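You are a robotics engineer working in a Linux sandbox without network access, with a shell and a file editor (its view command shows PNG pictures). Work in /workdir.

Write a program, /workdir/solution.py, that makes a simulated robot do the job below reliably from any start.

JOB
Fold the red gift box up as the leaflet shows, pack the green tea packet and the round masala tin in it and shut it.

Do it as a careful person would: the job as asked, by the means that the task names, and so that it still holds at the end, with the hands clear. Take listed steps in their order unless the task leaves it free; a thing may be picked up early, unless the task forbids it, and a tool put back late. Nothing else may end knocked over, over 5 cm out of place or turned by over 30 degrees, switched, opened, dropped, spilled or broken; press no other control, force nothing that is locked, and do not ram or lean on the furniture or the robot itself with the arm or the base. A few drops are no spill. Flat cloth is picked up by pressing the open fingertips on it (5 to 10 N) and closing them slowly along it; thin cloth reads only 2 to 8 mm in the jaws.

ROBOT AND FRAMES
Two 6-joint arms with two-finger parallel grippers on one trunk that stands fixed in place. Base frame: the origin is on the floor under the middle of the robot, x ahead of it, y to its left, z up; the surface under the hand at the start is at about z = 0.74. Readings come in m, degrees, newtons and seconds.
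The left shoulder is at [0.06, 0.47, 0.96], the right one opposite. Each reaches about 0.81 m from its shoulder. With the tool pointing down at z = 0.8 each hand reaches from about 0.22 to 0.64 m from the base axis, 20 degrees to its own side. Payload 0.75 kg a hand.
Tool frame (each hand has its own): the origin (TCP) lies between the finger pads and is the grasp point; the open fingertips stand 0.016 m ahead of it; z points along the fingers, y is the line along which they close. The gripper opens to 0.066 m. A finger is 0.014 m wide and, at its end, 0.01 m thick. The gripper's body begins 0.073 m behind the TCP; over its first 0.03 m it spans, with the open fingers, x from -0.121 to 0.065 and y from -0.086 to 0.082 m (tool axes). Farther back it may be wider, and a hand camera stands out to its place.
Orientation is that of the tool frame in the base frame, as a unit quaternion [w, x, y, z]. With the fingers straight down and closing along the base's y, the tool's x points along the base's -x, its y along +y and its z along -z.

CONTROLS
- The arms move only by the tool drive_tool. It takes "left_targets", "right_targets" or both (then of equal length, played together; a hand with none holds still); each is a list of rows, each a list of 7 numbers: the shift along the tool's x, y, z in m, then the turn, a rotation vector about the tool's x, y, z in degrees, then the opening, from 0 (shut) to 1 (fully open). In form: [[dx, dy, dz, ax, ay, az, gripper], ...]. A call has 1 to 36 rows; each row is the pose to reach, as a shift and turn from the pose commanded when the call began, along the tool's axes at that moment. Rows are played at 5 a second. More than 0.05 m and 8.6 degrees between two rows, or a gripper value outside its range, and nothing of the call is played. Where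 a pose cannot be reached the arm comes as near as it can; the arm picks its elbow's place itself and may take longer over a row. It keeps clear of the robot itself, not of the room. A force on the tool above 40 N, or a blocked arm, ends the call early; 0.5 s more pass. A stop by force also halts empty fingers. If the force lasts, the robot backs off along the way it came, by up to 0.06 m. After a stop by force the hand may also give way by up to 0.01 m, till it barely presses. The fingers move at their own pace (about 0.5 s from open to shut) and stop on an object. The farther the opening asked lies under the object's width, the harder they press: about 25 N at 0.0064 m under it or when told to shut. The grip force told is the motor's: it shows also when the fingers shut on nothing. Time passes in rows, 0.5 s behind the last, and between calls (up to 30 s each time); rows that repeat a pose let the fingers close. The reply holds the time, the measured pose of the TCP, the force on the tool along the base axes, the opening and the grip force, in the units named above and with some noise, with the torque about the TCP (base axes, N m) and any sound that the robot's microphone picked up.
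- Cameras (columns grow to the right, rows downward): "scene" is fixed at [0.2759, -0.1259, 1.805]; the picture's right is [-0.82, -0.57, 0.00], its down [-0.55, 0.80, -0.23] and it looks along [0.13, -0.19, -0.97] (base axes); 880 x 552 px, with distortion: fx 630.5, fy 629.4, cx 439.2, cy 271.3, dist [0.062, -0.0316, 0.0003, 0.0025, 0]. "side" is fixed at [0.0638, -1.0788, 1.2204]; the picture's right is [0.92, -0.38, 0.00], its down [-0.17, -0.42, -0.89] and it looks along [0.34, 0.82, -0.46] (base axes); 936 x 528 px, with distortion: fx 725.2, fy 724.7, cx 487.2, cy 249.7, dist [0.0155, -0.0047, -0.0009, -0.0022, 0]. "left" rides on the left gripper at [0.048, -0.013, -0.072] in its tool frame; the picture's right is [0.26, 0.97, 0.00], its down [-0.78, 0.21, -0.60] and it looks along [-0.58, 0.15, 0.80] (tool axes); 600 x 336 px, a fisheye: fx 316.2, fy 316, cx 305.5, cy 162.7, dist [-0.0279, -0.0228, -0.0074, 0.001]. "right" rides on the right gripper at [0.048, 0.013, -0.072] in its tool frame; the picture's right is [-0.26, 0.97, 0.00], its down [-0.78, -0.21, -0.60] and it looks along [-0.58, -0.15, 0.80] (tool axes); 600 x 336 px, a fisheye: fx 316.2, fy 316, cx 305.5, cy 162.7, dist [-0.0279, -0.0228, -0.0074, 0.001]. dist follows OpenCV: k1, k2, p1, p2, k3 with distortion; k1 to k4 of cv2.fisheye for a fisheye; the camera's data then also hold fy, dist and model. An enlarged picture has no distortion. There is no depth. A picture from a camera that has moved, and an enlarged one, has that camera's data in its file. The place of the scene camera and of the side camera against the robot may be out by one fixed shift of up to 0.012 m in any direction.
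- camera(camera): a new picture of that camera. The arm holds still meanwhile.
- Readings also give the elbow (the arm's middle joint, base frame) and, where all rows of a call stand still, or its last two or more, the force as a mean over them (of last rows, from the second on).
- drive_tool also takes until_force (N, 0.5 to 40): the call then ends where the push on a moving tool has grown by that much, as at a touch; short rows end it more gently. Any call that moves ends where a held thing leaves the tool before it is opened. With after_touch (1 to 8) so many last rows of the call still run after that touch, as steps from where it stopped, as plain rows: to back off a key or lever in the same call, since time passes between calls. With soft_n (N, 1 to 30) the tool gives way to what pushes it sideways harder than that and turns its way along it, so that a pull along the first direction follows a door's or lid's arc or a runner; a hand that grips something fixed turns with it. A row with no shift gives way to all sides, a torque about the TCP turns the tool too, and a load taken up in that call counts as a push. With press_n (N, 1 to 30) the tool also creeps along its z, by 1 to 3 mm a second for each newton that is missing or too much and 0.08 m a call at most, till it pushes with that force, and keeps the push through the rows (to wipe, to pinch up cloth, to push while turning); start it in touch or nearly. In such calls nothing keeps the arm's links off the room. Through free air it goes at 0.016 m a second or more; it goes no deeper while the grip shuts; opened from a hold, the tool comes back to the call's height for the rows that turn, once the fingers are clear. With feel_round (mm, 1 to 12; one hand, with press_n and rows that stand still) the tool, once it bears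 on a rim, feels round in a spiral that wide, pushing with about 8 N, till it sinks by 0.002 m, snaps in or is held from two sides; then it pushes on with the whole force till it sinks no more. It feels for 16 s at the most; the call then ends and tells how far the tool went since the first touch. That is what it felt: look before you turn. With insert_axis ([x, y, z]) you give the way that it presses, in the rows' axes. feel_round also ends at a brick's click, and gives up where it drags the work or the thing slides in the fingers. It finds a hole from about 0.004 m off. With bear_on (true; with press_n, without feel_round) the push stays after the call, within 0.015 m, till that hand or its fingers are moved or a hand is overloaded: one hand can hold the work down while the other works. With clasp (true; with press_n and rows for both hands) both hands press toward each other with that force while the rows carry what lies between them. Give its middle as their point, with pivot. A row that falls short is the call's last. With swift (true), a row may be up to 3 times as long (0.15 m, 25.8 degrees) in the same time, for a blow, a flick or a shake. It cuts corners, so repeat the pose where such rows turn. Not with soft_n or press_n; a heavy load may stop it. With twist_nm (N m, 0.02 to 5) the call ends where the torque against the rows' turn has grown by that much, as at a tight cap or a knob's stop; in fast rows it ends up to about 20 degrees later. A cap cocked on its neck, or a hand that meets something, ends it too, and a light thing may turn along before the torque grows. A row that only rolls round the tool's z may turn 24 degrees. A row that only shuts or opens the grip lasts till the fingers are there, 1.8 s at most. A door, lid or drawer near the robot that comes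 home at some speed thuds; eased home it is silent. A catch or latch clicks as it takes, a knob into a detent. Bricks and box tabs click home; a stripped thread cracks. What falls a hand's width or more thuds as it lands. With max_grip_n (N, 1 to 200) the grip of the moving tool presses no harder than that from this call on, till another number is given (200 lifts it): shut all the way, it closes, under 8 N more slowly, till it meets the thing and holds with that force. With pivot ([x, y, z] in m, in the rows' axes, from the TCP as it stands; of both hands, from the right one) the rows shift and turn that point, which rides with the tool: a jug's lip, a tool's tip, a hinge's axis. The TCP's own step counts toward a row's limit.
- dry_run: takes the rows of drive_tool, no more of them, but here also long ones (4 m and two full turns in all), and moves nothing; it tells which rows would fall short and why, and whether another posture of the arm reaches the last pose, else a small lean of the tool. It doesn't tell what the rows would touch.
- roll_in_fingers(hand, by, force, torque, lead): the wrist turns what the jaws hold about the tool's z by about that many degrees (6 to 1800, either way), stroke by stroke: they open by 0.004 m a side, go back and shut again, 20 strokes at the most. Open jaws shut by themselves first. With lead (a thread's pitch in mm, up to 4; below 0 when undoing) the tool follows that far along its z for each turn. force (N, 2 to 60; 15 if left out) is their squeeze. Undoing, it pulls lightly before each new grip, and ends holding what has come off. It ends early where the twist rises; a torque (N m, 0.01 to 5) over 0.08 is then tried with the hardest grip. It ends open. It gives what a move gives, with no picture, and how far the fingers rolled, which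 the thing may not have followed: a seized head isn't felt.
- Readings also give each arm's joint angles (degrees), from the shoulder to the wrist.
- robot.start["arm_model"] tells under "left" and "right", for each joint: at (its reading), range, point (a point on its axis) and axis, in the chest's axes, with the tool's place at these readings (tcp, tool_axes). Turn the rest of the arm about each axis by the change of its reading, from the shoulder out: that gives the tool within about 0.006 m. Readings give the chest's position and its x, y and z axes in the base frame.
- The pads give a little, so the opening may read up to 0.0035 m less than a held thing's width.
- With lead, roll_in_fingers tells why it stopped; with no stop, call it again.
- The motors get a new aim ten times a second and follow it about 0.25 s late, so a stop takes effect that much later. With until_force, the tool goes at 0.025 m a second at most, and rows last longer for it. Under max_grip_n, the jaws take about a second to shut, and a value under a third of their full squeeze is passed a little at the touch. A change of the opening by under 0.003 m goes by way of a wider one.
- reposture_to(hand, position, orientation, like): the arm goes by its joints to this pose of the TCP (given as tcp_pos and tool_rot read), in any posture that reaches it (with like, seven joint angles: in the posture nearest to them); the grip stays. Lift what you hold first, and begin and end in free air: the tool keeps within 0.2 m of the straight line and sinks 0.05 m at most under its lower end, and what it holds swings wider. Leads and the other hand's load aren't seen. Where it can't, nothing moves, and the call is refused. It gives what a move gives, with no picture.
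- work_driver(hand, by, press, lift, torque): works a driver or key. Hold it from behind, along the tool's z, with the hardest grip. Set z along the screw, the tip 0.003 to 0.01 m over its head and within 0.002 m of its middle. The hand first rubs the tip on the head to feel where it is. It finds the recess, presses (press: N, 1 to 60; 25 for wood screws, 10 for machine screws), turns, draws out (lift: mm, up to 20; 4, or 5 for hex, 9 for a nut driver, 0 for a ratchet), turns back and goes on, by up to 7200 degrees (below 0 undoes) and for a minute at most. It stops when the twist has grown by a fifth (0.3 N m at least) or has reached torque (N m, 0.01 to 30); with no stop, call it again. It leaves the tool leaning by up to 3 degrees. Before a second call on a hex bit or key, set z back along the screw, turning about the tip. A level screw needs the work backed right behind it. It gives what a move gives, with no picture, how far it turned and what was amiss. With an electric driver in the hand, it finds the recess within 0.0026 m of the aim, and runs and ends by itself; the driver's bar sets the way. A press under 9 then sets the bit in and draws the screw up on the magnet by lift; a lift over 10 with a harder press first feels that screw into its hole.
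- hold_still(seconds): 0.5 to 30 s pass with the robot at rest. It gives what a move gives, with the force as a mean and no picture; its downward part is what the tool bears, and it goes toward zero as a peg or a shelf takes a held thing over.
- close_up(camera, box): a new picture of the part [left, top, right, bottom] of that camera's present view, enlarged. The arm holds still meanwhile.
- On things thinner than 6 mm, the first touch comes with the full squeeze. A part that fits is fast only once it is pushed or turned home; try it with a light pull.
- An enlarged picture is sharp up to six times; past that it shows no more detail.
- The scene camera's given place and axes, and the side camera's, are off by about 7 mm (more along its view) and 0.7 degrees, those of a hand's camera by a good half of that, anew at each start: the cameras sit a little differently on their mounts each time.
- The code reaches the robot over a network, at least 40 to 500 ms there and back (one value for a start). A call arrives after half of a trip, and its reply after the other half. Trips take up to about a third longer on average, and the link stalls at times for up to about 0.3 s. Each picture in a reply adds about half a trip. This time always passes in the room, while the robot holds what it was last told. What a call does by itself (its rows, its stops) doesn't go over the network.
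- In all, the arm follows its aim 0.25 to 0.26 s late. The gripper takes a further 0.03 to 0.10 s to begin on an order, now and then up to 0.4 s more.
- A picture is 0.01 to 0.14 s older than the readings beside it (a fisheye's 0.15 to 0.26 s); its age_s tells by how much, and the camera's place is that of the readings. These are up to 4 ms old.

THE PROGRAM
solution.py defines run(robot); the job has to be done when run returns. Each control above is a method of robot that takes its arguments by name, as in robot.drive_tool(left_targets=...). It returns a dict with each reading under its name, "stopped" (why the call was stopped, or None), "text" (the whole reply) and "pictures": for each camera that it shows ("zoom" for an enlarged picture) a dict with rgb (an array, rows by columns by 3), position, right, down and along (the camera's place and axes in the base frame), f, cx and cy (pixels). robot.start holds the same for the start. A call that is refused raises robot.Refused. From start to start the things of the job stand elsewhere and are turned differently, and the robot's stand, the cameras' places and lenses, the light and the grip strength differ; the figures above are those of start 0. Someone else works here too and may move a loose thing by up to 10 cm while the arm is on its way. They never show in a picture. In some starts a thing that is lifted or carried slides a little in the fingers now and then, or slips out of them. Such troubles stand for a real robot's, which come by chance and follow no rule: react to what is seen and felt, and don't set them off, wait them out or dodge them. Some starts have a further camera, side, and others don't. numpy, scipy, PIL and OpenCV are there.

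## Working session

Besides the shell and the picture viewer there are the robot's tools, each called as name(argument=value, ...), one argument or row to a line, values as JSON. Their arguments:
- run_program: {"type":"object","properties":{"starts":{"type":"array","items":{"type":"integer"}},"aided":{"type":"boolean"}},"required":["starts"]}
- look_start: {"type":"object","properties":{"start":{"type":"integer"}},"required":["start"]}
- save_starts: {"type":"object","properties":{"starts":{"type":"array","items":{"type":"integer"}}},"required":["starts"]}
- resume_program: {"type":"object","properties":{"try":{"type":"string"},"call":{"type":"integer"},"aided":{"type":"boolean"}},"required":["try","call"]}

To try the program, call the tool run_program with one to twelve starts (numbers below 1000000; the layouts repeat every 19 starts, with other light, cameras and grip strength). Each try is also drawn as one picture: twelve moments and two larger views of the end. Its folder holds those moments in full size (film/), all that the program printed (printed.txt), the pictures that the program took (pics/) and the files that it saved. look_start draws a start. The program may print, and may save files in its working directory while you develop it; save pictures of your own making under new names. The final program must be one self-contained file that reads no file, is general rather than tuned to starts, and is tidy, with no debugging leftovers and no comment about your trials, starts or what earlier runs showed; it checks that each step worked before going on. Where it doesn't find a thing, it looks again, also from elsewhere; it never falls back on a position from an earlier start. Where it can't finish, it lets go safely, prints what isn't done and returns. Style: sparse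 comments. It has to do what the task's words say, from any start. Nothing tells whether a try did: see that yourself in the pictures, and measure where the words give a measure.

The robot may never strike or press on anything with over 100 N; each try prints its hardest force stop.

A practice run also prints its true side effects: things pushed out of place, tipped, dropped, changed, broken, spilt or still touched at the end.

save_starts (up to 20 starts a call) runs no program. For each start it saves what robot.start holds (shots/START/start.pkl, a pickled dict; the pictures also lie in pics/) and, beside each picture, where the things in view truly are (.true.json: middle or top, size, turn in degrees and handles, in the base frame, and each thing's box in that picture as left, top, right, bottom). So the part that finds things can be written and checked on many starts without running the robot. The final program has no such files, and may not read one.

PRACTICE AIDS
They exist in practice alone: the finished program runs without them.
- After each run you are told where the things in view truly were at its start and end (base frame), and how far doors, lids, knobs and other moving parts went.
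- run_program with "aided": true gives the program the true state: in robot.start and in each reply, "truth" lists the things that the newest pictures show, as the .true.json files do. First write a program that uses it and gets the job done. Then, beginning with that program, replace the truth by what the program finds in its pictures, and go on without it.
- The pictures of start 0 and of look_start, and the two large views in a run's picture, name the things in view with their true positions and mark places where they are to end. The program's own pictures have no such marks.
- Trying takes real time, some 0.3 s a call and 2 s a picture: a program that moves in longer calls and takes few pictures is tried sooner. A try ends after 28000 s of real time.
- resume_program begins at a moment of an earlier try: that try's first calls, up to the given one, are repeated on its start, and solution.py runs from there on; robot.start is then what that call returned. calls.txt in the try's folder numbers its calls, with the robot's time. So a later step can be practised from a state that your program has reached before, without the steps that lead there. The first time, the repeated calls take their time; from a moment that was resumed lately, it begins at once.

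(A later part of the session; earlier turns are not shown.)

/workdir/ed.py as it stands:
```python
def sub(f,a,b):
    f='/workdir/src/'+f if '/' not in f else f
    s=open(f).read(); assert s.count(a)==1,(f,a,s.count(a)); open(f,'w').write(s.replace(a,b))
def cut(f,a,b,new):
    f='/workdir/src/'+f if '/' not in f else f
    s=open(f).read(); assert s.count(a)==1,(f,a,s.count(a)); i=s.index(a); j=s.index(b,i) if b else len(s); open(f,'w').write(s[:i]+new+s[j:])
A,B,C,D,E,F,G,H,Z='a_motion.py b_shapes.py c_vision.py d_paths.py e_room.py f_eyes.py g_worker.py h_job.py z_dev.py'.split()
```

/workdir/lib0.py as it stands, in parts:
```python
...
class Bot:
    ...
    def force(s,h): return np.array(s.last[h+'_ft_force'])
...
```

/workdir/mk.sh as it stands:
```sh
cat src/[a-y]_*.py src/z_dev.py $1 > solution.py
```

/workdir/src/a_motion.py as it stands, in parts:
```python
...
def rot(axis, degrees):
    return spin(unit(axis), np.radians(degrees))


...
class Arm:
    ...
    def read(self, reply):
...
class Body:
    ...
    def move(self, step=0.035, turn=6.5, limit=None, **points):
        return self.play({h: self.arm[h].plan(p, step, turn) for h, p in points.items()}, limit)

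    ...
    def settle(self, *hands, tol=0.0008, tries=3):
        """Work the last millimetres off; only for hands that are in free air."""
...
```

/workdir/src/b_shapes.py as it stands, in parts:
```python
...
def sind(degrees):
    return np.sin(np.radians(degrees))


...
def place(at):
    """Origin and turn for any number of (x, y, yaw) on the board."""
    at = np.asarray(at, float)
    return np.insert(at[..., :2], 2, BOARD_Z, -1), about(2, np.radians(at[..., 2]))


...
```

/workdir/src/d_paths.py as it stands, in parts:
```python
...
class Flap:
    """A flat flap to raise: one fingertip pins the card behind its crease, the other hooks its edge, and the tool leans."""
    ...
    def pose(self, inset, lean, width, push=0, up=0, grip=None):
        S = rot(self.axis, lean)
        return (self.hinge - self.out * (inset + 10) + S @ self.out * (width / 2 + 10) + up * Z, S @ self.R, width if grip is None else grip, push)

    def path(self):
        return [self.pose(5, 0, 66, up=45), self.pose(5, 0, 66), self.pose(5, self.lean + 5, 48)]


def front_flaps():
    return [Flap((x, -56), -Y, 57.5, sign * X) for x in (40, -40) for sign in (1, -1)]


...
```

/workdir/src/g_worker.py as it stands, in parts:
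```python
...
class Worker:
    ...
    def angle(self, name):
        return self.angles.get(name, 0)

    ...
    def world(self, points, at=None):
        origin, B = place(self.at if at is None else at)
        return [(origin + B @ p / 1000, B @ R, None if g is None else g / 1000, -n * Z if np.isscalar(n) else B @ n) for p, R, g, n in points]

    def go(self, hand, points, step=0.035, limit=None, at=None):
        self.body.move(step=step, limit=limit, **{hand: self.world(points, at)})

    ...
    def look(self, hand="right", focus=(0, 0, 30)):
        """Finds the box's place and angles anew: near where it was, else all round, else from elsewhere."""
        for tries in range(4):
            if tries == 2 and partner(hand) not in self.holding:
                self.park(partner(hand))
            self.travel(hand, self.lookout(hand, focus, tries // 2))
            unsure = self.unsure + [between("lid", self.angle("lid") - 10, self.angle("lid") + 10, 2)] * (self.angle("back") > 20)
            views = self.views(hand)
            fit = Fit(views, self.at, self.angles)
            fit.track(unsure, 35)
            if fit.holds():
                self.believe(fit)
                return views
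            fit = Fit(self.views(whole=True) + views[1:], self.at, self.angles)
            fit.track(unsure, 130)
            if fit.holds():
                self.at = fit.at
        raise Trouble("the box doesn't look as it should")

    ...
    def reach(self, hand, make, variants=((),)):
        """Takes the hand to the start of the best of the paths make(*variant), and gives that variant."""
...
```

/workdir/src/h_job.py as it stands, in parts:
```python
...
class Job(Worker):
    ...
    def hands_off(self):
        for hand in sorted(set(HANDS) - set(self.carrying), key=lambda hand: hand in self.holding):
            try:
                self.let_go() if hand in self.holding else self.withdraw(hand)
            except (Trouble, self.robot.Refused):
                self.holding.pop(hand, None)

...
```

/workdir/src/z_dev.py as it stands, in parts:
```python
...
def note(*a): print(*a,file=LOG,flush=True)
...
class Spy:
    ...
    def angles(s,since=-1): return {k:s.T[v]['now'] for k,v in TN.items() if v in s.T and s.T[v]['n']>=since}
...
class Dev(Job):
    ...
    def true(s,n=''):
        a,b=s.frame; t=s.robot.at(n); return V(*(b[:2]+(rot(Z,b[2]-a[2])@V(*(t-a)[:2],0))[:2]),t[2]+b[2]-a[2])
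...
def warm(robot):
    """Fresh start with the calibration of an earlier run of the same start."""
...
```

```bash
cd /workdir; for d in runs/070*; do echo $d; cut -c1-230 $d/log.txt | head -12; done; grep -n "" runs/071_start4/calls.txt | sed -n 26,36p | cut -c1-200
```

```text
runs/070_start15
WARM /workdir/calib/15.pkl
   glance 10 t17 406/445 e 0.2 -0.4 -0.1  
FLAP front [ 40. -56.   2.] [45. 55. 49.  0. 76. 72.]
   glance 18 t22 330/363 e 0.1 -0.6 0.0  
   22 9 0 0.3 L-1.50 p31 F20 [-1.09 u -5.8 59.5 z 1.7 0.3 w 65.3/0 T -0.7] [-1.45 u -5.3 57.1 z 1.9 0.1 w 62.4/6 T 0.1]
       -5.4,57.1,0.5,62.5/6,a0.4 -5.5,57.0,1.0,62.5/6,a0.8 -5.6,56.9,1.0,62.5/6,a0.8 -5.6,56.9,1.5,62.5/6,a1.3 -5.7,56.8,1.3,62.5/6,a1.3 -5.9,56.6,2.2,62.5/6,a2.0 -7.5,54.9,5.3,62.4/6,a4.8 -9.2,44.5,9.5,53.7/0,a0.3 FAIL
   glance 40 t47 327/359 e -0.3 -0.5 0.8  
   22 9 4 0.3 L-1.75 p33 F22 [-1.21 u -5.5 59.8 z 1.8 0.2 w 65.3/0 T -0.7] [-1.35 u -4.4 57.6 z 1.8 0.2 w 62.0/8 T 0.1]
       -6.9,54.2,0.0,61.1/9,a0.2 -6.9,54.0,0.1,60.9/9,a0.2 -7.1,54.1,0.1,61.2/9,a0.2 -8.1,52.6,0.5,60.7/7,a0.5 -8.9,51.8,0.5,60.7/7,a0.5 -9.0,51.7,0.7,60.7/7,a0.7 -10.2,49.5,3.6,59.7/6,a3.4 -13.0,38.1,8.2,51.1/0,a0.4 FAIL
   glance 61 t71 327/361 e 0.0 -1.0 0.4  
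   22 12 0 0.3 L-1.50 p31 F21 [-1.07 u -4.3 60.9 z 1.7 0.3 w 65.2/0 T -0.5] [-1.43 u -3.3 57.5 z 1.8 0.0 w 60.8/12 T -0.3]
       -3.4,57.3,0.1,60.7/12,a0.3 -3.4,57.3,0.7,60.7/11,a0.9 -3.4,57.3,0.7,60.7/12,a0.9 -3.5,57.2,1.1,60.7/11,a1.2 -3.3,57.0,1.4,60.3/12,a1.6 -3.3,57.0,2.0,60.3/11,a1.9 -3.7,56.7,4.8,60.4/11,a4.8 -4.7,46.6,9.4,51.3/0,a0.3 FAIL
26:26 50.0 s drive_tool
27:27 51.3 s drive_tool
28:28 52.5 s drive_tool
29:29 59.5 s drive_tool
30:30 68.2 s drive_tool
31:31 70.3 s hold_still
32:32 71.5 s drive_tool
33:33 72.7 s drive_tool
34:34 74.1 s drive_tool
35:35 75.7 s drive_tool
36:36 77.8 s drive_tool
```

```bash
cd /workdir; grep -n -A28 "def p1\|def lift\|def edge" src_old_dev.py | cut -c1-220 | head -70; cut -c1-200 runs/069*/log.txt | head -24
```

```text
78:def p1(d,o,u,xdir,L,phi0,phi1,N=24,P=8,h='right',high=0.84,hold=0,most=46):
79-    b=d.b; a=b.arm[h]; ax=np.cross(u,Z); R0=aimed(-Z,xdir); R0=frame(-Z,u*np.sign(R0[:,1]@u))
80-    dd=min(9,(66-L*cosd(phi0))/2+1)
81-    def at(lam,w,N,g=None,up=0):
82-        S=rot(ax,lam)
83-        return (o-u*(dd+10)+S@u*(w/2+10)+up*Z,S@R0,w if g is None else g,N)
84-    flat=phi0<4; pose=d.c,d.B
85-    lam=-2.3 if flat else 2
86-    travel(d,at(lam,66,0,up=45),h,high=high); go(d,[at(lam,66,0,up=8)],h,step=.02); b.settle(h); d.sh('settled %s'%np.degrees(a.bias).round(2),h)
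87-    go(d,[at(lam,66,0,up=2),at(lam,66,N/3,up=1),at(lam,66,N,up=1),at(lam,66,N,up=1)],h,step=0.004); out=[]
88-    T=lambda: np.dot(b.reply[h+'_wrist_torque'],d.B@ax)
89-    if flat:
90-        out.append('%.2f'%T())
91-        while lam<1 and T()>0.55:
92-            lam+=0.25; go(d,[at(lam,66,N,up=1)],h); out.append('%.2f'%T())
93-        gap=66-L-dd; dd-=gap-1
94-        w=66-gap+1
95-    else: w=L*cosd(phi0)+dd
96-    go(d,[at(lam,w,N,w-9,up=1)]*5,h,limit=P); d.sh('closed %s'%out,h)
97-    dd=a.width*1000+.5-L*cosd(phi0) if not flat else dd
98-    E=lambda f: np.array([dd+10+L*cosd(f),L*sind(f)-1])
99-    s=E(phi0)@[-sind(lam),cosd(lam)]; rows=[]
100-    for f in np.linspace(phi0,phi1,int((phi1-phi0)/5)+2)[1:]:
101-        e=E(f); n=np.linalg.norm(e); lam=np.degrees(np.arctan2(e[1],e[0])-np.arcsin(s/n)); w=np.sqrt(n*n-s*s)-10
102-        rows.append(at(lam,w,N*.7,max(w-10,0)))
103-        if lam>most: break
104-    go(d,rows,h); d.sh('lean %.0f w %.0f'%(lam,w),h)
105-    if hold: b.take(d.robot.hold_still(seconds=hold)); d.sh('held',h)
106-    go(d,[at(lam,w,5),at(lam,(w+66)/2,5),at(lam,66,5),at(lam,66,0,up=5),at(lam,66,0,up=10)],h,limit=200)
--
163:def liftleft(d):
164-    a=d.l; p,R=a.pose(); up=R.T@Z
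165-    d.b.take(d.robot.drive_tool(left_targets=[[*map(float,up*t),0,0,0,a.width/OPEN] for t in (.01,.02,.03,.04,.05,.06,.07)])); a.sync(); d.b.repose('left',a.aim)
166-def lidframe(lid,bw=90):
167-    u=V(0,cosd(bw),sind(bw)); l=V(0,cosd(bw+lid),sind(bw+lid)); return V(0,56,1)+58*u+109*l, bw+lid
168-def dirn(a): return V(0,cosd(a),sind(a))
169-def tuckpinch(th,g,lid=0,r=30,x=0,back=0,N=0,sx=-1):
170-    c,a=lidframe(lid); t=dirn(a+th)
171-    return (c+x*X+(r+back)*t,aimed(-t,sx*X),g,-N*dirn(a))
172-def vgrip(lid,th,r=27,lean=0,gap=1,x=0,back=0,sx=-1):
173-    """tool axis leans by lean from the lid's plane, so that it points over the crease; B's inner corner on the tuck at r"""
174-    c,a=lidframe(lid); w=-dirn(a-lean); m=dirn(a-lean+90)
175-    B=c+r*dirn(a+th)+dirn(a+th-90)
176-    if lean>0:
177-        n=dirn(a-90); g=(gap+1-(B-c)@n)/(-m@n)
178-    else: g=(B-c)@m+1+gap
179-    return (B-m*g/2+x*X-back*w,aimed(w,sx*X),g,0)
WARM /workdir/calib/10.pkl
   glance 10 t16 300/359 e -0.2 -0.5 0.0  
FLAP front [-40. -56.   2.] [56. 32. 94.  0. 54. 34.]
   glance 16 t20 311/375 e 0.1 -0.7 0.0  
   24 11 7 1 L-1.50 p32 F21 [-1.28 u -5.5 59.9 z 2.2 0.6 w 65.4/0 T -0.3] [-1.36 u -4.5 57.8 z 2.1 0.3 w 62.3/9 T -0.1] [8.14 u -4.5 48.7 z 1.4 10.3 w 53.2/0 T -0.5] FAIL
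   glance 31 t40 312/372 e -0.2 -1.8 -0.1  
   24 9 9 1 L-1.25 p34 F24 [-1.06 u -4.8 60.5 z 1.6 0.2 w 65.3/0 T -0.7] [-1.25 u -4.2 57.0 z 1.9 0.3 w 61.2/8 T -0.3] [8.10 u -4.7 55.8 z 1.5 11.4 w 60.5/7 T -0.8] OK
   glance 47 t60 310/370 e 0.0 -1.0 0.3  
   24 12 5 1 L-1.75 p37 F22 [-1.14 u -5.1 60.2 z 1.8 0.3 w 65.3/0 T -0.6] [-1.11 u -4.3 56.5 z 2.0 0.6 w 60.8/12 T -0.7] [8.08 u -4.5 46.9 z 1.7 10.4 w 51.4/0 T -0.6] FAIL
   glance 62 t81 308/372 e 0.0 -0.8 0.2  
   20 8 6 2 L-1.50 p26 F18 [-1.12 u -4.7 61.0 z 1.7 0.3 w 65.7/0 T -0.7] [-1.19 u -4.4 57.5 z 1.9 0.4 w 61.9/8 T -0.6] [8.59 u -5.1 55.6 z 1.7 12.3 w 60.7/5 T -0.6] OK
   glance 77 t100 309/371 e 0.5 -1.3 0.1  
   24 11 7 1 L-1.50 p34 F23 [-1.20 u -4.7 60.8 z 1.7 0.1 w 65.5/0 T -0.7] [-1.29 u -3.7 57.4 z 1.9 0.3 w 61.1/9 T -0.4] [7.87 u -3.3 50.5 z 1.7 10.4 w 53.8/0 T -0.5] FAIL
   glance 92 t120 315/377 e -0.3 -1.5 -0.0  
   24 9 9 1 L-1.50 p36 F22 [-1.18 u -5.9 60.0 z 2.0 0.4 w 65.9/0 T -0.4] [-1.32 u -5.0 57.3 z 2.0 0.4 w 62.3/9 T -0.5] [8.15 u -5.9 56.1 z 1.6 11.8 w 62.0/8 T -0.8] OK
   glance 105 t138 317/382 e -0.1 -1.5 -0.4  
   24 12 5 1 L-1.50 p34 F22 [-1.19 u -5.8 60.0 z 1.9 0.3 w 65.8/0 T -0.5] [-1.30 u -4.7 57.5 z 2.0 0.4 w 62.2/11 T -0.4] [7.72 u -4.9 47.1 z 1.7 10.1 w 52.0/0 T -0.6] FAIL
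   glance 120 t158 308/373 e -0.1 -1.5 -0.4  
   20 8 6 2 L-1.50 p33 F19 [-1.15 u -4.6 60.8 z 1.9 0.3 w 65.4/0 T -0.6] [-1.24 u -3.9 56.9 z 1.9 0.3 w 60.8/7 T -0.3] [7.98 u -5.5 54.9 z 1.3 11.1 w 60.4/4 T -0.7] OK
END
WARM /workdir/calib/15.pkl
   glance 10 t16 404/443 e 0.0 -0.6 -0.0  
FLAP front [ 40. -56.   2.] [45. 55. 49.  0. 76. 72.]
   glance 17 t22 329/364 e 0.3 -0.4 -0.0  
```

```bash
cd /workdir; python3 - <<'E'
from ed import *
sub(G,'* (self.angle("back") > 20)','* bool(self.angle("back") > 20)')
E
cat > e61.py <<'E'
def st(d,flap):
    arm=d.arm['right']; p,R=arm.pose(); o,B=place(d.at); p=(p-o)@B*1000; R=B.T@R
    z=-R[:,2]; lean=np.degrees(np.arctan2(-(z@flap.out),z[2])); w=arm.width*1000; u=(p-flap.hinge)@flap.out; F=arm.force@B
    return dict(lean=lean,uA=u-w/2,uB=u+w/2,zB=p[2]+w/2*sind(lean),w=w,g=d.body.reply['right_grip_force'],T=arm.torque@B@flap.axis,N=F[2],Fo=F@flap.out,a=d.robot.angles().get('front'))
def trial(d,flap,N,lim,Tt,steps):
    length=flap.length; inset=6.5; arm=d.arm['right']; L=-2.3; push=N+4
    d.at=d.true(); d.go('right',[flap.pose(inset,L,66,up=6)],0.02,200); d.body.settle('right',tries=2)
    d.go('right',[flap.pose(inset,L,66,n,up) for n,up in ((0,2),(push/3,0.5),(push-8,0),(push-8,0))],0.004)
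    for k in range(10):
        T=st(d,flap)['T']
        if k and T<Tt and arm.force[2]>N-3: break
        L+=0.25*(T>Tt or k==0); push=min(push+0.7*(N-arm.force[2])*(k>0),36); d.go('right',[flap.pose(inset,L,66,push)])
    s0=st(d,flap); g=length+inset-8
    d.go('right',[flap.pose(inset,L,66,push,0,g)]*3,limit=lim); s=st(d,flap)
    out=['N%d lim%d st%d| L%.2f N%.0f T%.1f>%.1f uA%.1f>%.1f uB%.1f zB%.1f w%.1f/%.0f |'%(N,lim,len(steps),L,s0['N'],s0['T'],s['T'],s0['uA'],s['uA'],s['uB'],s['zB'],s['w'],s['g'])]
    for lean in steps:
        d.body.move(turn=5,right=d.world([flap.pose(inset,lean,66,push-3,0,g)])); s=st(d,flap)
        out.append('%.1f:%.1f,%.1f/%.0f,%.0f,%.0f'%(s['a'],s['zB']-s['a'],s['w'],s['g'],s['N'],s['Fo']))
        if s['zB']-s['a']>2.5: break
    note(*out,'OK' if s['a']>6 else 'FAIL')
    d.go('right',[flap.pose(inset,max(lean,3),66,5,0,g),flap.pose(inset,max(lean,3),66,5),flap.pose(inset,3,66,0,10)],limit=200)
def run(robot):
    try:
        d=warm(robot); flap,=d.reach('right',Flap.path,[(f,) for f in front_flaps()])
        for steps in ((0.5,2.5,4.5,6.5,8.5),(8.5,)):
            for v in ((22,7,0.1),(22,10,0.1),(26,14,0.0),(28,18,-0.1),(22,10,0.45),(22,10,-0.5)):
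                try: trial(d,flap,*v,steps)
                except Trouble as e: note('   TROUBLE',v,e); d.hands_off()
        d.go('right',flap.path()[:1])
    except Exception: note(traceback.format_exc())
    note('END')
E
sh mk.sh e61.py
```

```text
(no output)
```

run_program(
  starts=[4,15],
  aided=true,
)

```text
start 4: the program ran to its end; ended at 293 s after 166 calls; force stops 0; side effects: none; picture: runs/072_start4/film.png
truly, at the start (base frame, m): red gift box middle [0.424, -0.071, 0.747], turned -139.0 degrees; green tea packet middle [0.298, 0.289, 0.754], turned -87.0 degrees; red gift box inside top [0.426, -0.074, 0.748], turned -139.0 degrees; round masala tin middle [0.539, 0.296, 0.754], turned 106.0 degrees; red gift box right front ear middle [0.287, -0.078, 0.747], turned to -0.0 degrees (shut 90.0, open 0.0); red gift box left front ear middle [0.452, 0.063, 0.747], turned to -0.0 degrees (shut 90.0, open 0.0); red gift box right outer wall middle [0.336, -0.146, 0.747], turned to 0.0 degrees (shut 90.0, open 0.0); red gift box right wall top middle [0.312, -0.166, 0.747], turned to -0.0 degrees (shut 90.0, open 0.0); red gift box front wall middle [0.369, -0.007, 0.747], turned to 0.0 degrees (shut 90.0, open 0.0); red gift box right inner wall middle [0.289, -0.186, 0.747], turned to -0.0 degrees (shut 90.0, open 0.0); red gift box right back ear middle [0.396, -0.205, 0.747], turned to 0.0 degrees (shut 90.0, open 0.0); grey work board middle [0.453, -0.003, 0.743], turned -91.0 degrees; red gift box left wall top middle [0.535, 0.024, 0.747], turned to -0.0 degrees (shut 90.0, open 0.0); red gift box left outer wall middle [0.511, 0.004, 0.747], turned to 0.0 degrees (shut 90.0, open 0.0); red gift box left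 inner wall middle [0.558, 0.044, 0.747], turned to -0.0 degrees (shut 90.0, open 0.0); red gift box back wall middle [0.479, -0.136, 0.747], turned to -0.0 degrees (shut 90.0, open 0.0)
truly, at the end (base frame, m): red gift box middle [0.435, -0.094, 0.747], turned -137.0 degrees; green tea packet middle [0.298, 0.289, 0.754], turned -87.0 degrees; red gift box inside top [0.438, -0.097, 0.748], turned -137.0 degrees; round masala tin middle [0.539, 0.296, 0.754], turned 106.0 degrees; red gift box front wall middle [0.378, -0.032, 0.747], turned to 0.6 degrees (shut 90.0, open 0.0); red gift box right front ear middle [0.299, -0.106, 0.747], turned to 0.1 degrees (shut 90.0, open 0.0); red gift box right outer wall middle [0.351, -0.172, 0.747], turned to 0.1 degrees (shut 90.0, open 0.0); grey work board middle [0.453, -0.004, 0.743], turned -91.0 degrees; red gift box right wall top middle [0.327, -0.193, 0.747], turned to 0.0 degrees (shut 90.0, open 0.0); red gift box left front ear middle [0.459, 0.04, 0.747], turned to 0.1 degrees (shut 90.0, open 0.0); red gift box right inner wall middle [0.305, -0.214, 0.747], turned to -0.0 degrees (shut 90.0, open 0.0); red gift box back wall middle [0.493, -0.157, 0.747], turned to -0.0 degrees (shut 90.0, open 0.0); red gift box left outer wall middle [0.52, -0.016, 0.747], turned to 0.1 degrees (shut 90.0, open 0.0); red gift box right back ear middle [0.412, -0.229, 0.747], turned to 0.1 degrees (shut 90.0, open 0.0); red gift box left wall top middle [0.543, 0.005, 0.747], turned to -0.1 degrees (shut 90.0, open 0.0); red gift box left back ear middle [0.571, -0.083, 0.747], turned to 0.0 degrees (shut 90.0, open 0.0)
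truly, parts that move: red gift box right front ear turns from 90 (shut) to 0 (open) degrees: -0 at the start, -0 to 0.1 on the way, 0.1 at the end; red gift box left front ear turns from 90 (shut) to 0 (open) degrees: -0 at the start, -0 to 0.1 on the way, 0.1 at the end; red gift box right outer wall turns from 90 (shut) to 0 (open) degrees: 0 at the start, 0 to 0.1 on the way, 0.1 at the end; red gift box right wall top turns from 90 (shut) to 0 (open) degrees: -0 at the start, -0 to -0 on the way, 0 at the end; red gift box front wall turns from 90 (shut) to 0 (open) degrees: 0 at the start, 0 to 10.2 on the way, 0.6 at the end; red gift box right inner wall turns from 90 (shut) to 0 (open) degrees: -0 at the start, -0 to -0 on the way, -0 at the end; red gift box right back ear turns from 90 (shut) to 0 (open) degrees: 0 at the start, 0 to 0.1 on the way, 0.1 at the end; red gift box left wall top turns from 90 (shut) to 0 (open) degrees: -0 at the start, -0.1 to -0 on the way, -0.1 at the end

start 15: the program ran to its end; ended at 222 s after 168 calls; force stops 1, the hardest at 40 N; side effects: none; picture: runs/072_start15/film.png
truly, at the start (base frame, m): red gift box middle [0.458, -0.163, 0.747], turned 153.0 degrees; green tea packet middle [0.392, 0.211, 0.754], turned 59.0 degrees; red gift box inside top [0.456, -0.166, 0.748], turned 153.0 degrees; round masala tin middle [0.31, 0.088, 0.754], turned 177.0 degrees; red gift box back wall middle [0.418, -0.238, 0.747], turned to -0.0 degrees (shut 90.0, open 0.0); red gift box right back ear middle [0.323, -0.187, 0.747], turned to 0.0 degrees (shut 90.0, open 0.0); red gift box lid middle [0.38, -0.313, 0.747], turned to -0.0 degrees (shut 90.0, open 0.0); grey work board middle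 [0.453, -0.165, 0.743], turned -89.0 degrees; red gift box right lid wing middle [0.291, -0.269, 0.747], turned to 0.0 degrees (shut 90.0, open 0.0); red gift box right outer wall middle [0.355, -0.11, 0.747], turned to 0.0 degrees (shut 90.0, open 0.0); red gift box left back ear middle [0.515, -0.287, 0.747], turned to 0.0 degrees (shut 90.0, open 0.0); red gift box right wall top middle [0.328, -0.096, 0.747], turned to -0.0 degrees (shut 90.0, open 0.0); red gift box left lid wing middle [0.467, -0.36, 0.747], turned to 0.0 degrees (shut 90.0, open 0.0); red gift box right front ear middle [0.4, -0.039, 0.747], turned to -0.0 degrees (shut 90.0, open 0.0); red gift box tuck flap middle [0.343, -0.384, 0.747], turned to -0.0 degrees (shut 90.0, open 0.0); red gift box left outer wall middle [0.56, -0.216, 0.747], turned to 0.0 degrees (shut 90.0, open 0.0)
truly, at the end (base frame, m): red gift box middle [0.429, -0.217, 0.747], turned 160.0 degrees; green tea packet middle [0.392, 0.211, 0.754], turned 59.0 degrees; red gift box inside top [0.428, -0.221, 0.748], turned 160.0 degrees; round masala tin middle [0.31, 0.088, 0.754], turned 177.0 degrees; red gift box front wall middle [0.458, -0.138, 0.747], turned to 0.3 degrees (shut 90.0, open 0.0); grey work board middle [0.452, -0.165, 0.743], turned -89.0 degrees; red gift box right front ear middle [0.356, -0.102, 0.747], turned to 0.1 degrees (shut 90.0, open 0.0); red gift box right outer wall middle [0.321, -0.178, 0.747], turned to 0.0 degrees (shut 90.0, open 0.0); red gift box right wall top middle [0.292, -0.167, 0.747], turned to 0.0 degrees (shut 90.0, open 0.0); red gift box left front ear middle [0.559, -0.176, 0.747], turned to 0.2 degrees (shut 90.0, open 0.0); red gift box right inner wall middle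 [0.263, -0.157, 0.747], turned to 0.0 degrees (shut 90.0, open 0.0); red gift box back wall middle [0.4, -0.297, 0.747], turned to 0.0 degrees (shut 90.0, open 0.0); red gift box left outer wall middle [0.537, -0.256, 0.747], turned to 0.1 degrees (shut 90.0, open 0.0); red gift box right back ear middle [0.299, -0.259, 0.747], turned to 0.1 degrees (shut 90.0, open 0.0); red gift box left wall top middle [0.567, -0.267, 0.747], turned to 0.2 degrees (shut 90.0, open 0.0); red gift box left back ear middle [0.503, -0.333, 0.747], turned to 0.2 degrees (shut 90.0, open 0.0)
truly, parts that move: red gift box back wall turns from 90 (shut) to 0 (open) degrees: -0 at the start, -0 to 0.1 on the way, 0 at the end; red gift box right back ear turns from 90 (shut) to 0 (open) degrees: 0 at the start, 0 to 0.1 on the way, 0.1 at the end; red gift box lid turns from 90 (shut) to 0 (open) degrees: -0 at the start, -0 to -0 on the way, -0 at the end; red gift box right lid wing turns from 90 (shut) to 0 (open) degrees: 0 at the start, 0 to 0 on the way, 0 at the end; red gift box right outer wall turns from 90 (shut) to 0 (open) degrees: 0 at the start, 0 to 0.3 on the way, 0 at the end; red gift box left back ear turns from 90 (shut) to 0 (open) degrees: 0 at the start, 0 to 0.2 on the way, 0.2 at the end; red gift box right wall top turns from 90 (shut) to 0 (open) degrees: -0 at the start, -0 to 0.1 on the way, 0 at the end; red gift box left lid wing turns from 90 (shut) to 0 (open) degrees: 0 at the start, 0 to 0 on the way, 0 at the end
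```

```bash
cd /workdir; for d in runs/072*; do echo $d; cut -c1-260 $d/log.txt; done
```

```text
runs/072_start15
WARM /workdir/calib/15.pkl
   glance 10 t16 408/447 e 0.1 -0.5 -0.0  
N22 lim7 st5| L-1.05 N22 T-0.8>-0.4 uA-5.8>-6.0 uB57.5 zB0.2 w63.5/9 | 1.6:0.2,63.5/9,18,9 3.9:0.2,63.2/8,17,12 5.7:0.5,63.2/8,16,12 7.9:0.5,63.1/8,16,12 0.0:8.9,56.2/0,19,7 FAIL
N22 lim10 st5| L-1.05 N21 T-0.4>-0.8 uA-7.3>-7.2 uB57.1 zB0.2 w64.3/9 | 1.6:0.1,64.2/9,18,10 3.9:0.1,64.4/8,17,10 5.8:0.1,64.3/8,16,11 7.9:0.4,63.7/9,14,6 0.1:8.3,55.3/0,18,6 FAIL
N26 lim14 st5| L-1.05 N24 T-0.6>-0.9 uA-5.7>-5.5 uB57.6 zB0.0 w63.1/11 | 1.9:-0.0,63.1/12,22,11 4.2:-0.2,63.0/15,22,13 6.3:0.1,62.9/15,20,13 8.1:0.1,62.8/14,20,15 10.0:0.0,62.6/14,19,15 OK
N28 lim18 st5| L-1.80 N26 T-0.4>-0.3 uA-5.7>-4.2 uB57.4 zB0.2 w61.6/17 | 2.5:-0.1,61.5/17,22,12 4.8:-0.1,61.5/16,20,14 5.5:1.1,59.7/11,20,15 0.5:6.7,55.2/0,20,12 FAIL
N22 lim10 st5| L-1.05 N20 T-0.2>-0.2 uA-5.7>-5.4 uB57.5 zB0.2 w62.9/9 | 1.9:-0.4,62.8/9,18,9 3.9:-0.3,62.9/8,15,10 6.2:-0.2,62.9/8,16,10 7.9:0.0,62.2/9,14,12 10.1:-0.1,62.2/9,15,11 OK
N22 lim10 st5| L-0.80 N22 T-0.8>-0.6 uA-6.4>-6.6 uB57.4 zB0.4 w64.0/8 | 1.3:0.4,64.0/9,18,12 3.3:0.5,63.7/9,18,12 0.9:4.1,58.6/0,18,9 FAIL
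N22 lim7 st1| L-1.80 N20 T-0.4>-0.2 uA-5.3>-4.9 uB58.2 zB0.2 w63.1/7 | 10.8:-0.2,61.6/8,16,11 OK
N22 lim10 st1| L-1.30 N22 T-0.4>-0.7 uA-5.6>-5.5 uB57.8 zB0.2 w63.3/8 | 0.0:9.1,56.8/0,17,5 FAIL
  STOP 131 stopped in row 1 (right hand): the force on the tool passed its limit at 40 N (the readings are from after the
   TROUBLE (26, 14, 0.0) a hand was stopped
N28 lim18 st1| L-1.30 N26 T-0.9>-0.6 uA-7.5>-7.2 uB56.8 zB0.2 w64.0/16 | 0.7:8.8,58.4/0,21,13 FAIL
N22 lim10 st1| L-1.30 N21 T0.3>-0.3 uA-5.7>-5.0 uB57.7 zB0.2 w62.7/8 | 10.4:-0.0,61.1/9,17,10 OK
N22 lim10 st1| L-1.55 N21 T-0.8>-0.8 uA-6.4>-6.4 uB57.4 zB0.4 w63.8/9 | 0.3:9.1,55.5/0,16,4 FAIL
END
runs/072_start4
WARM /workdir/calib/4.pkl
   glance 10 t20 419/430 e 0.1 -0.3 -0.1  
N22 lim7 st5| L-1.80 N19 T-0.2>-0.0 uA-6.4>-5.8 uB58.1 zB1.1 w63.9/6 | 1.6:0.7,63.8/6,15,4 3.6:1.0,63.6/6,17,3 5.7:1.3,63.6/5,14,4 7.6:1.4,63.7/4,15,3 0.2:10.2,57.4/0,15,3 FAIL
N22 lim10 st5| L-1.55 N20 T0.0>-0.3 uA-6.4>-5.5 uB58.3 zB1.0 w63.8/8 | 1.6:0.8,63.6/10,18,4 3.5:0.9,63.3/10,17,2 4.4:2.2,63.2/9,16,4 0.7:7.2,55.6/0,16,2 FAIL
N26 lim14 st5| L-1.30 N24 T-0.3>-0.4 uA-5.2>-4.1 uB57.5 zB1.2 w61.6/13 | 1.9:0.4,61.5/12,21,2 4.0:0.4,61.8/12,20,4 6.6:0.3,61.4/13,20,4 8.2:0.3,61.3/13,19,4 10.2:0.2,60.8/12,20,4 OK
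N28 lim18 st5| L-0.80 N28 T-1.1>-0.9 uA-6.7>-6.2 uB56.8 zB1.3 w63.0/16 | 1.4:0.8,63.0/15,24,2 3.9:0.7,63.0/16,22,5 5.3:0.6,62.9/16,23,4 7.5:0.8,62.4/15,22,4 9.2:0.9,62.1/16,21,4 OK
N22 lim10 st5| L-1.80 N21 T0.3>0.1 uA-6.4>-4.5 uB58.0 zB1.0 w62.5/8 | 1.8:1.0,62.3/10,17,4 3.6:0.8,62.2/10,17,4 5.7:0.9,62.1/9,16,3 7.5:1.1,62.0/8,16,5 0.2:9.6,55.1/0,17,3 FAIL
N22 lim10 st5| L-1.30 N21 T-0.5>-0.7 uA-7.0>-6.5 uB57.0 zB1.0 w63.5/9 | 1.7:0.9,63.7/8,17,2 3.4:0.9,63.4/8,16,3 5.5:1.0,63.2/8,18,2 0.5:7.8,58.6/0,18,4 FAIL
N22 lim7 st1| L-1.05 N21 T-0.5>-0.4 uA-7.3>-6.9 uB57.8 zB0.9 w64.7/6 | 9.9:1.1,64.0/4,18,2 OK
N22 lim10 st1| L-1.30 N20 T-0.3>-0.4 uA-6.6>-6.1 uB57.2 zB0.8 w63.3/9 | 0.5:9.3,55.5/0,16,3 FAIL
N26 lim14 st1| L-1.30 N24 T-0.1>-0.4 uA-6.8>-6.1 uB56.8 zB0.9 w62.9/12 | 9.5:1.1,62.1/12,20,3 OK
N28 lim18 st1| L-1.30 N26 T-0.1>-0.5 uA-7.5>-6.4 uB57.5 zB0.9 w63.9/16 | 0.3:10.2,59.8/0,20,3 FAIL
N22 lim10 st1| L-2.05 N21 T0.2>0.1 uA-5.8>-4.2 uB58.1 zB0.9 w62.3/8 | 0.2:10.2,55.7/0,12,2 FAIL
N22 lim10 st1| L-0.80 N22 T-0.7>-0.8 uA-6.1>-5.6 uB56.6 zB1.3 w62.2/9 | 0.6:9.3,55.6/0,17,2 FAIL
END
```

```bash
cd /workdir; cat > e62.py <<'E'
exec(open('/workdir/e61.py').read().split('def trial')[0])
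def trial(d,flap,N,lim,roll,spring):
    length=flap.length; inset=6.5; arm=d.arm['right']; L=-2.3; push=N+4; Tt=0.1
    def pose(*a,**k):
        p,R,g,n=flap.pose(*a,**k); return p+7*sind(abs(roll))*Z,R@rot(Y,roll),g,n
    d.at=d.true(); d.go('right',[pose(inset,L,66,up=6)],0.02,200); d.body.settle('right',tries=2)
    d.go('right',[pose(inset,L,66,n,up) for n,up in ((0,2),(push/3,0.5),(push-8,0),(push-8,0))],0.004)
    for k in range(10):
        T=st(d,flap)['T']
        if k and T<Tt and arm.force[2]>N-3: break
        L+=0.25*(T>Tt or k==0); push=min(push+0.7*(N-arm.force[2])*(k>0),34); d.go('right',[pose(inset,L,66,push)])
    s0=st(d,flap); g=length+inset-10
    d.go('right',[pose(inset,L,66,push,0,g)]*2,limit=lim); s=st(d,flap)
    out=['lim%d r%d s%d| L%.2f N%.0f T%.1f>%.1f uA%.1f>%.1f uB%.1f zB%.1f w%.1f/%.0f |'%(lim,roll,spring,L,s0['N'],s0['T'],s['T'],s0['uA'],s['uA'],s['uB'],s['zB']-7*sind(abs(roll)),s['w'],s['g'])]
    if spring: g=s['w']-spring
    d.body.move(turn=6,limit=200 if spring else None,right=d.world([pose(inset,9.5,66,push-2,0,g)])); s=st(d,flap)
    out.append('%.1f:%.1f,%.1f/%.0f,%.0f,%.0f'%(s['a'],s['zB']-7*sind(abs(roll))-s['a'],s['w'],s['g'],s['N'],s['Fo']))
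    note(*out,'OK' if s['a']>6 else 'FAIL')
    d.go('right',[pose(inset,9,66,5,0,g),pose(inset,9,66,2),pose(inset,3,66,0,10)],limit=200)
def run(robot):
    try:
        d=warm(robot); flap,=d.reach('right',Flap.path,[(f,) for f in front_flaps()])
        sg=1
        for rep in range(3):
            for v in ((22,6,0,0),(24,14,0,0),(24,12,0,3.5),(24,14,12,0),(22,7,12,0)):
                try: trial(d,flap,*v)
                except Trouble as e: note('   TROUBLE',v,e); d.hands_off()
        d.go('right',flap.path()[:1])
    except Exception: note(traceback.format_exc())
    note('END')
E
sh mk.sh e62.py
```

```text
(no output)
```

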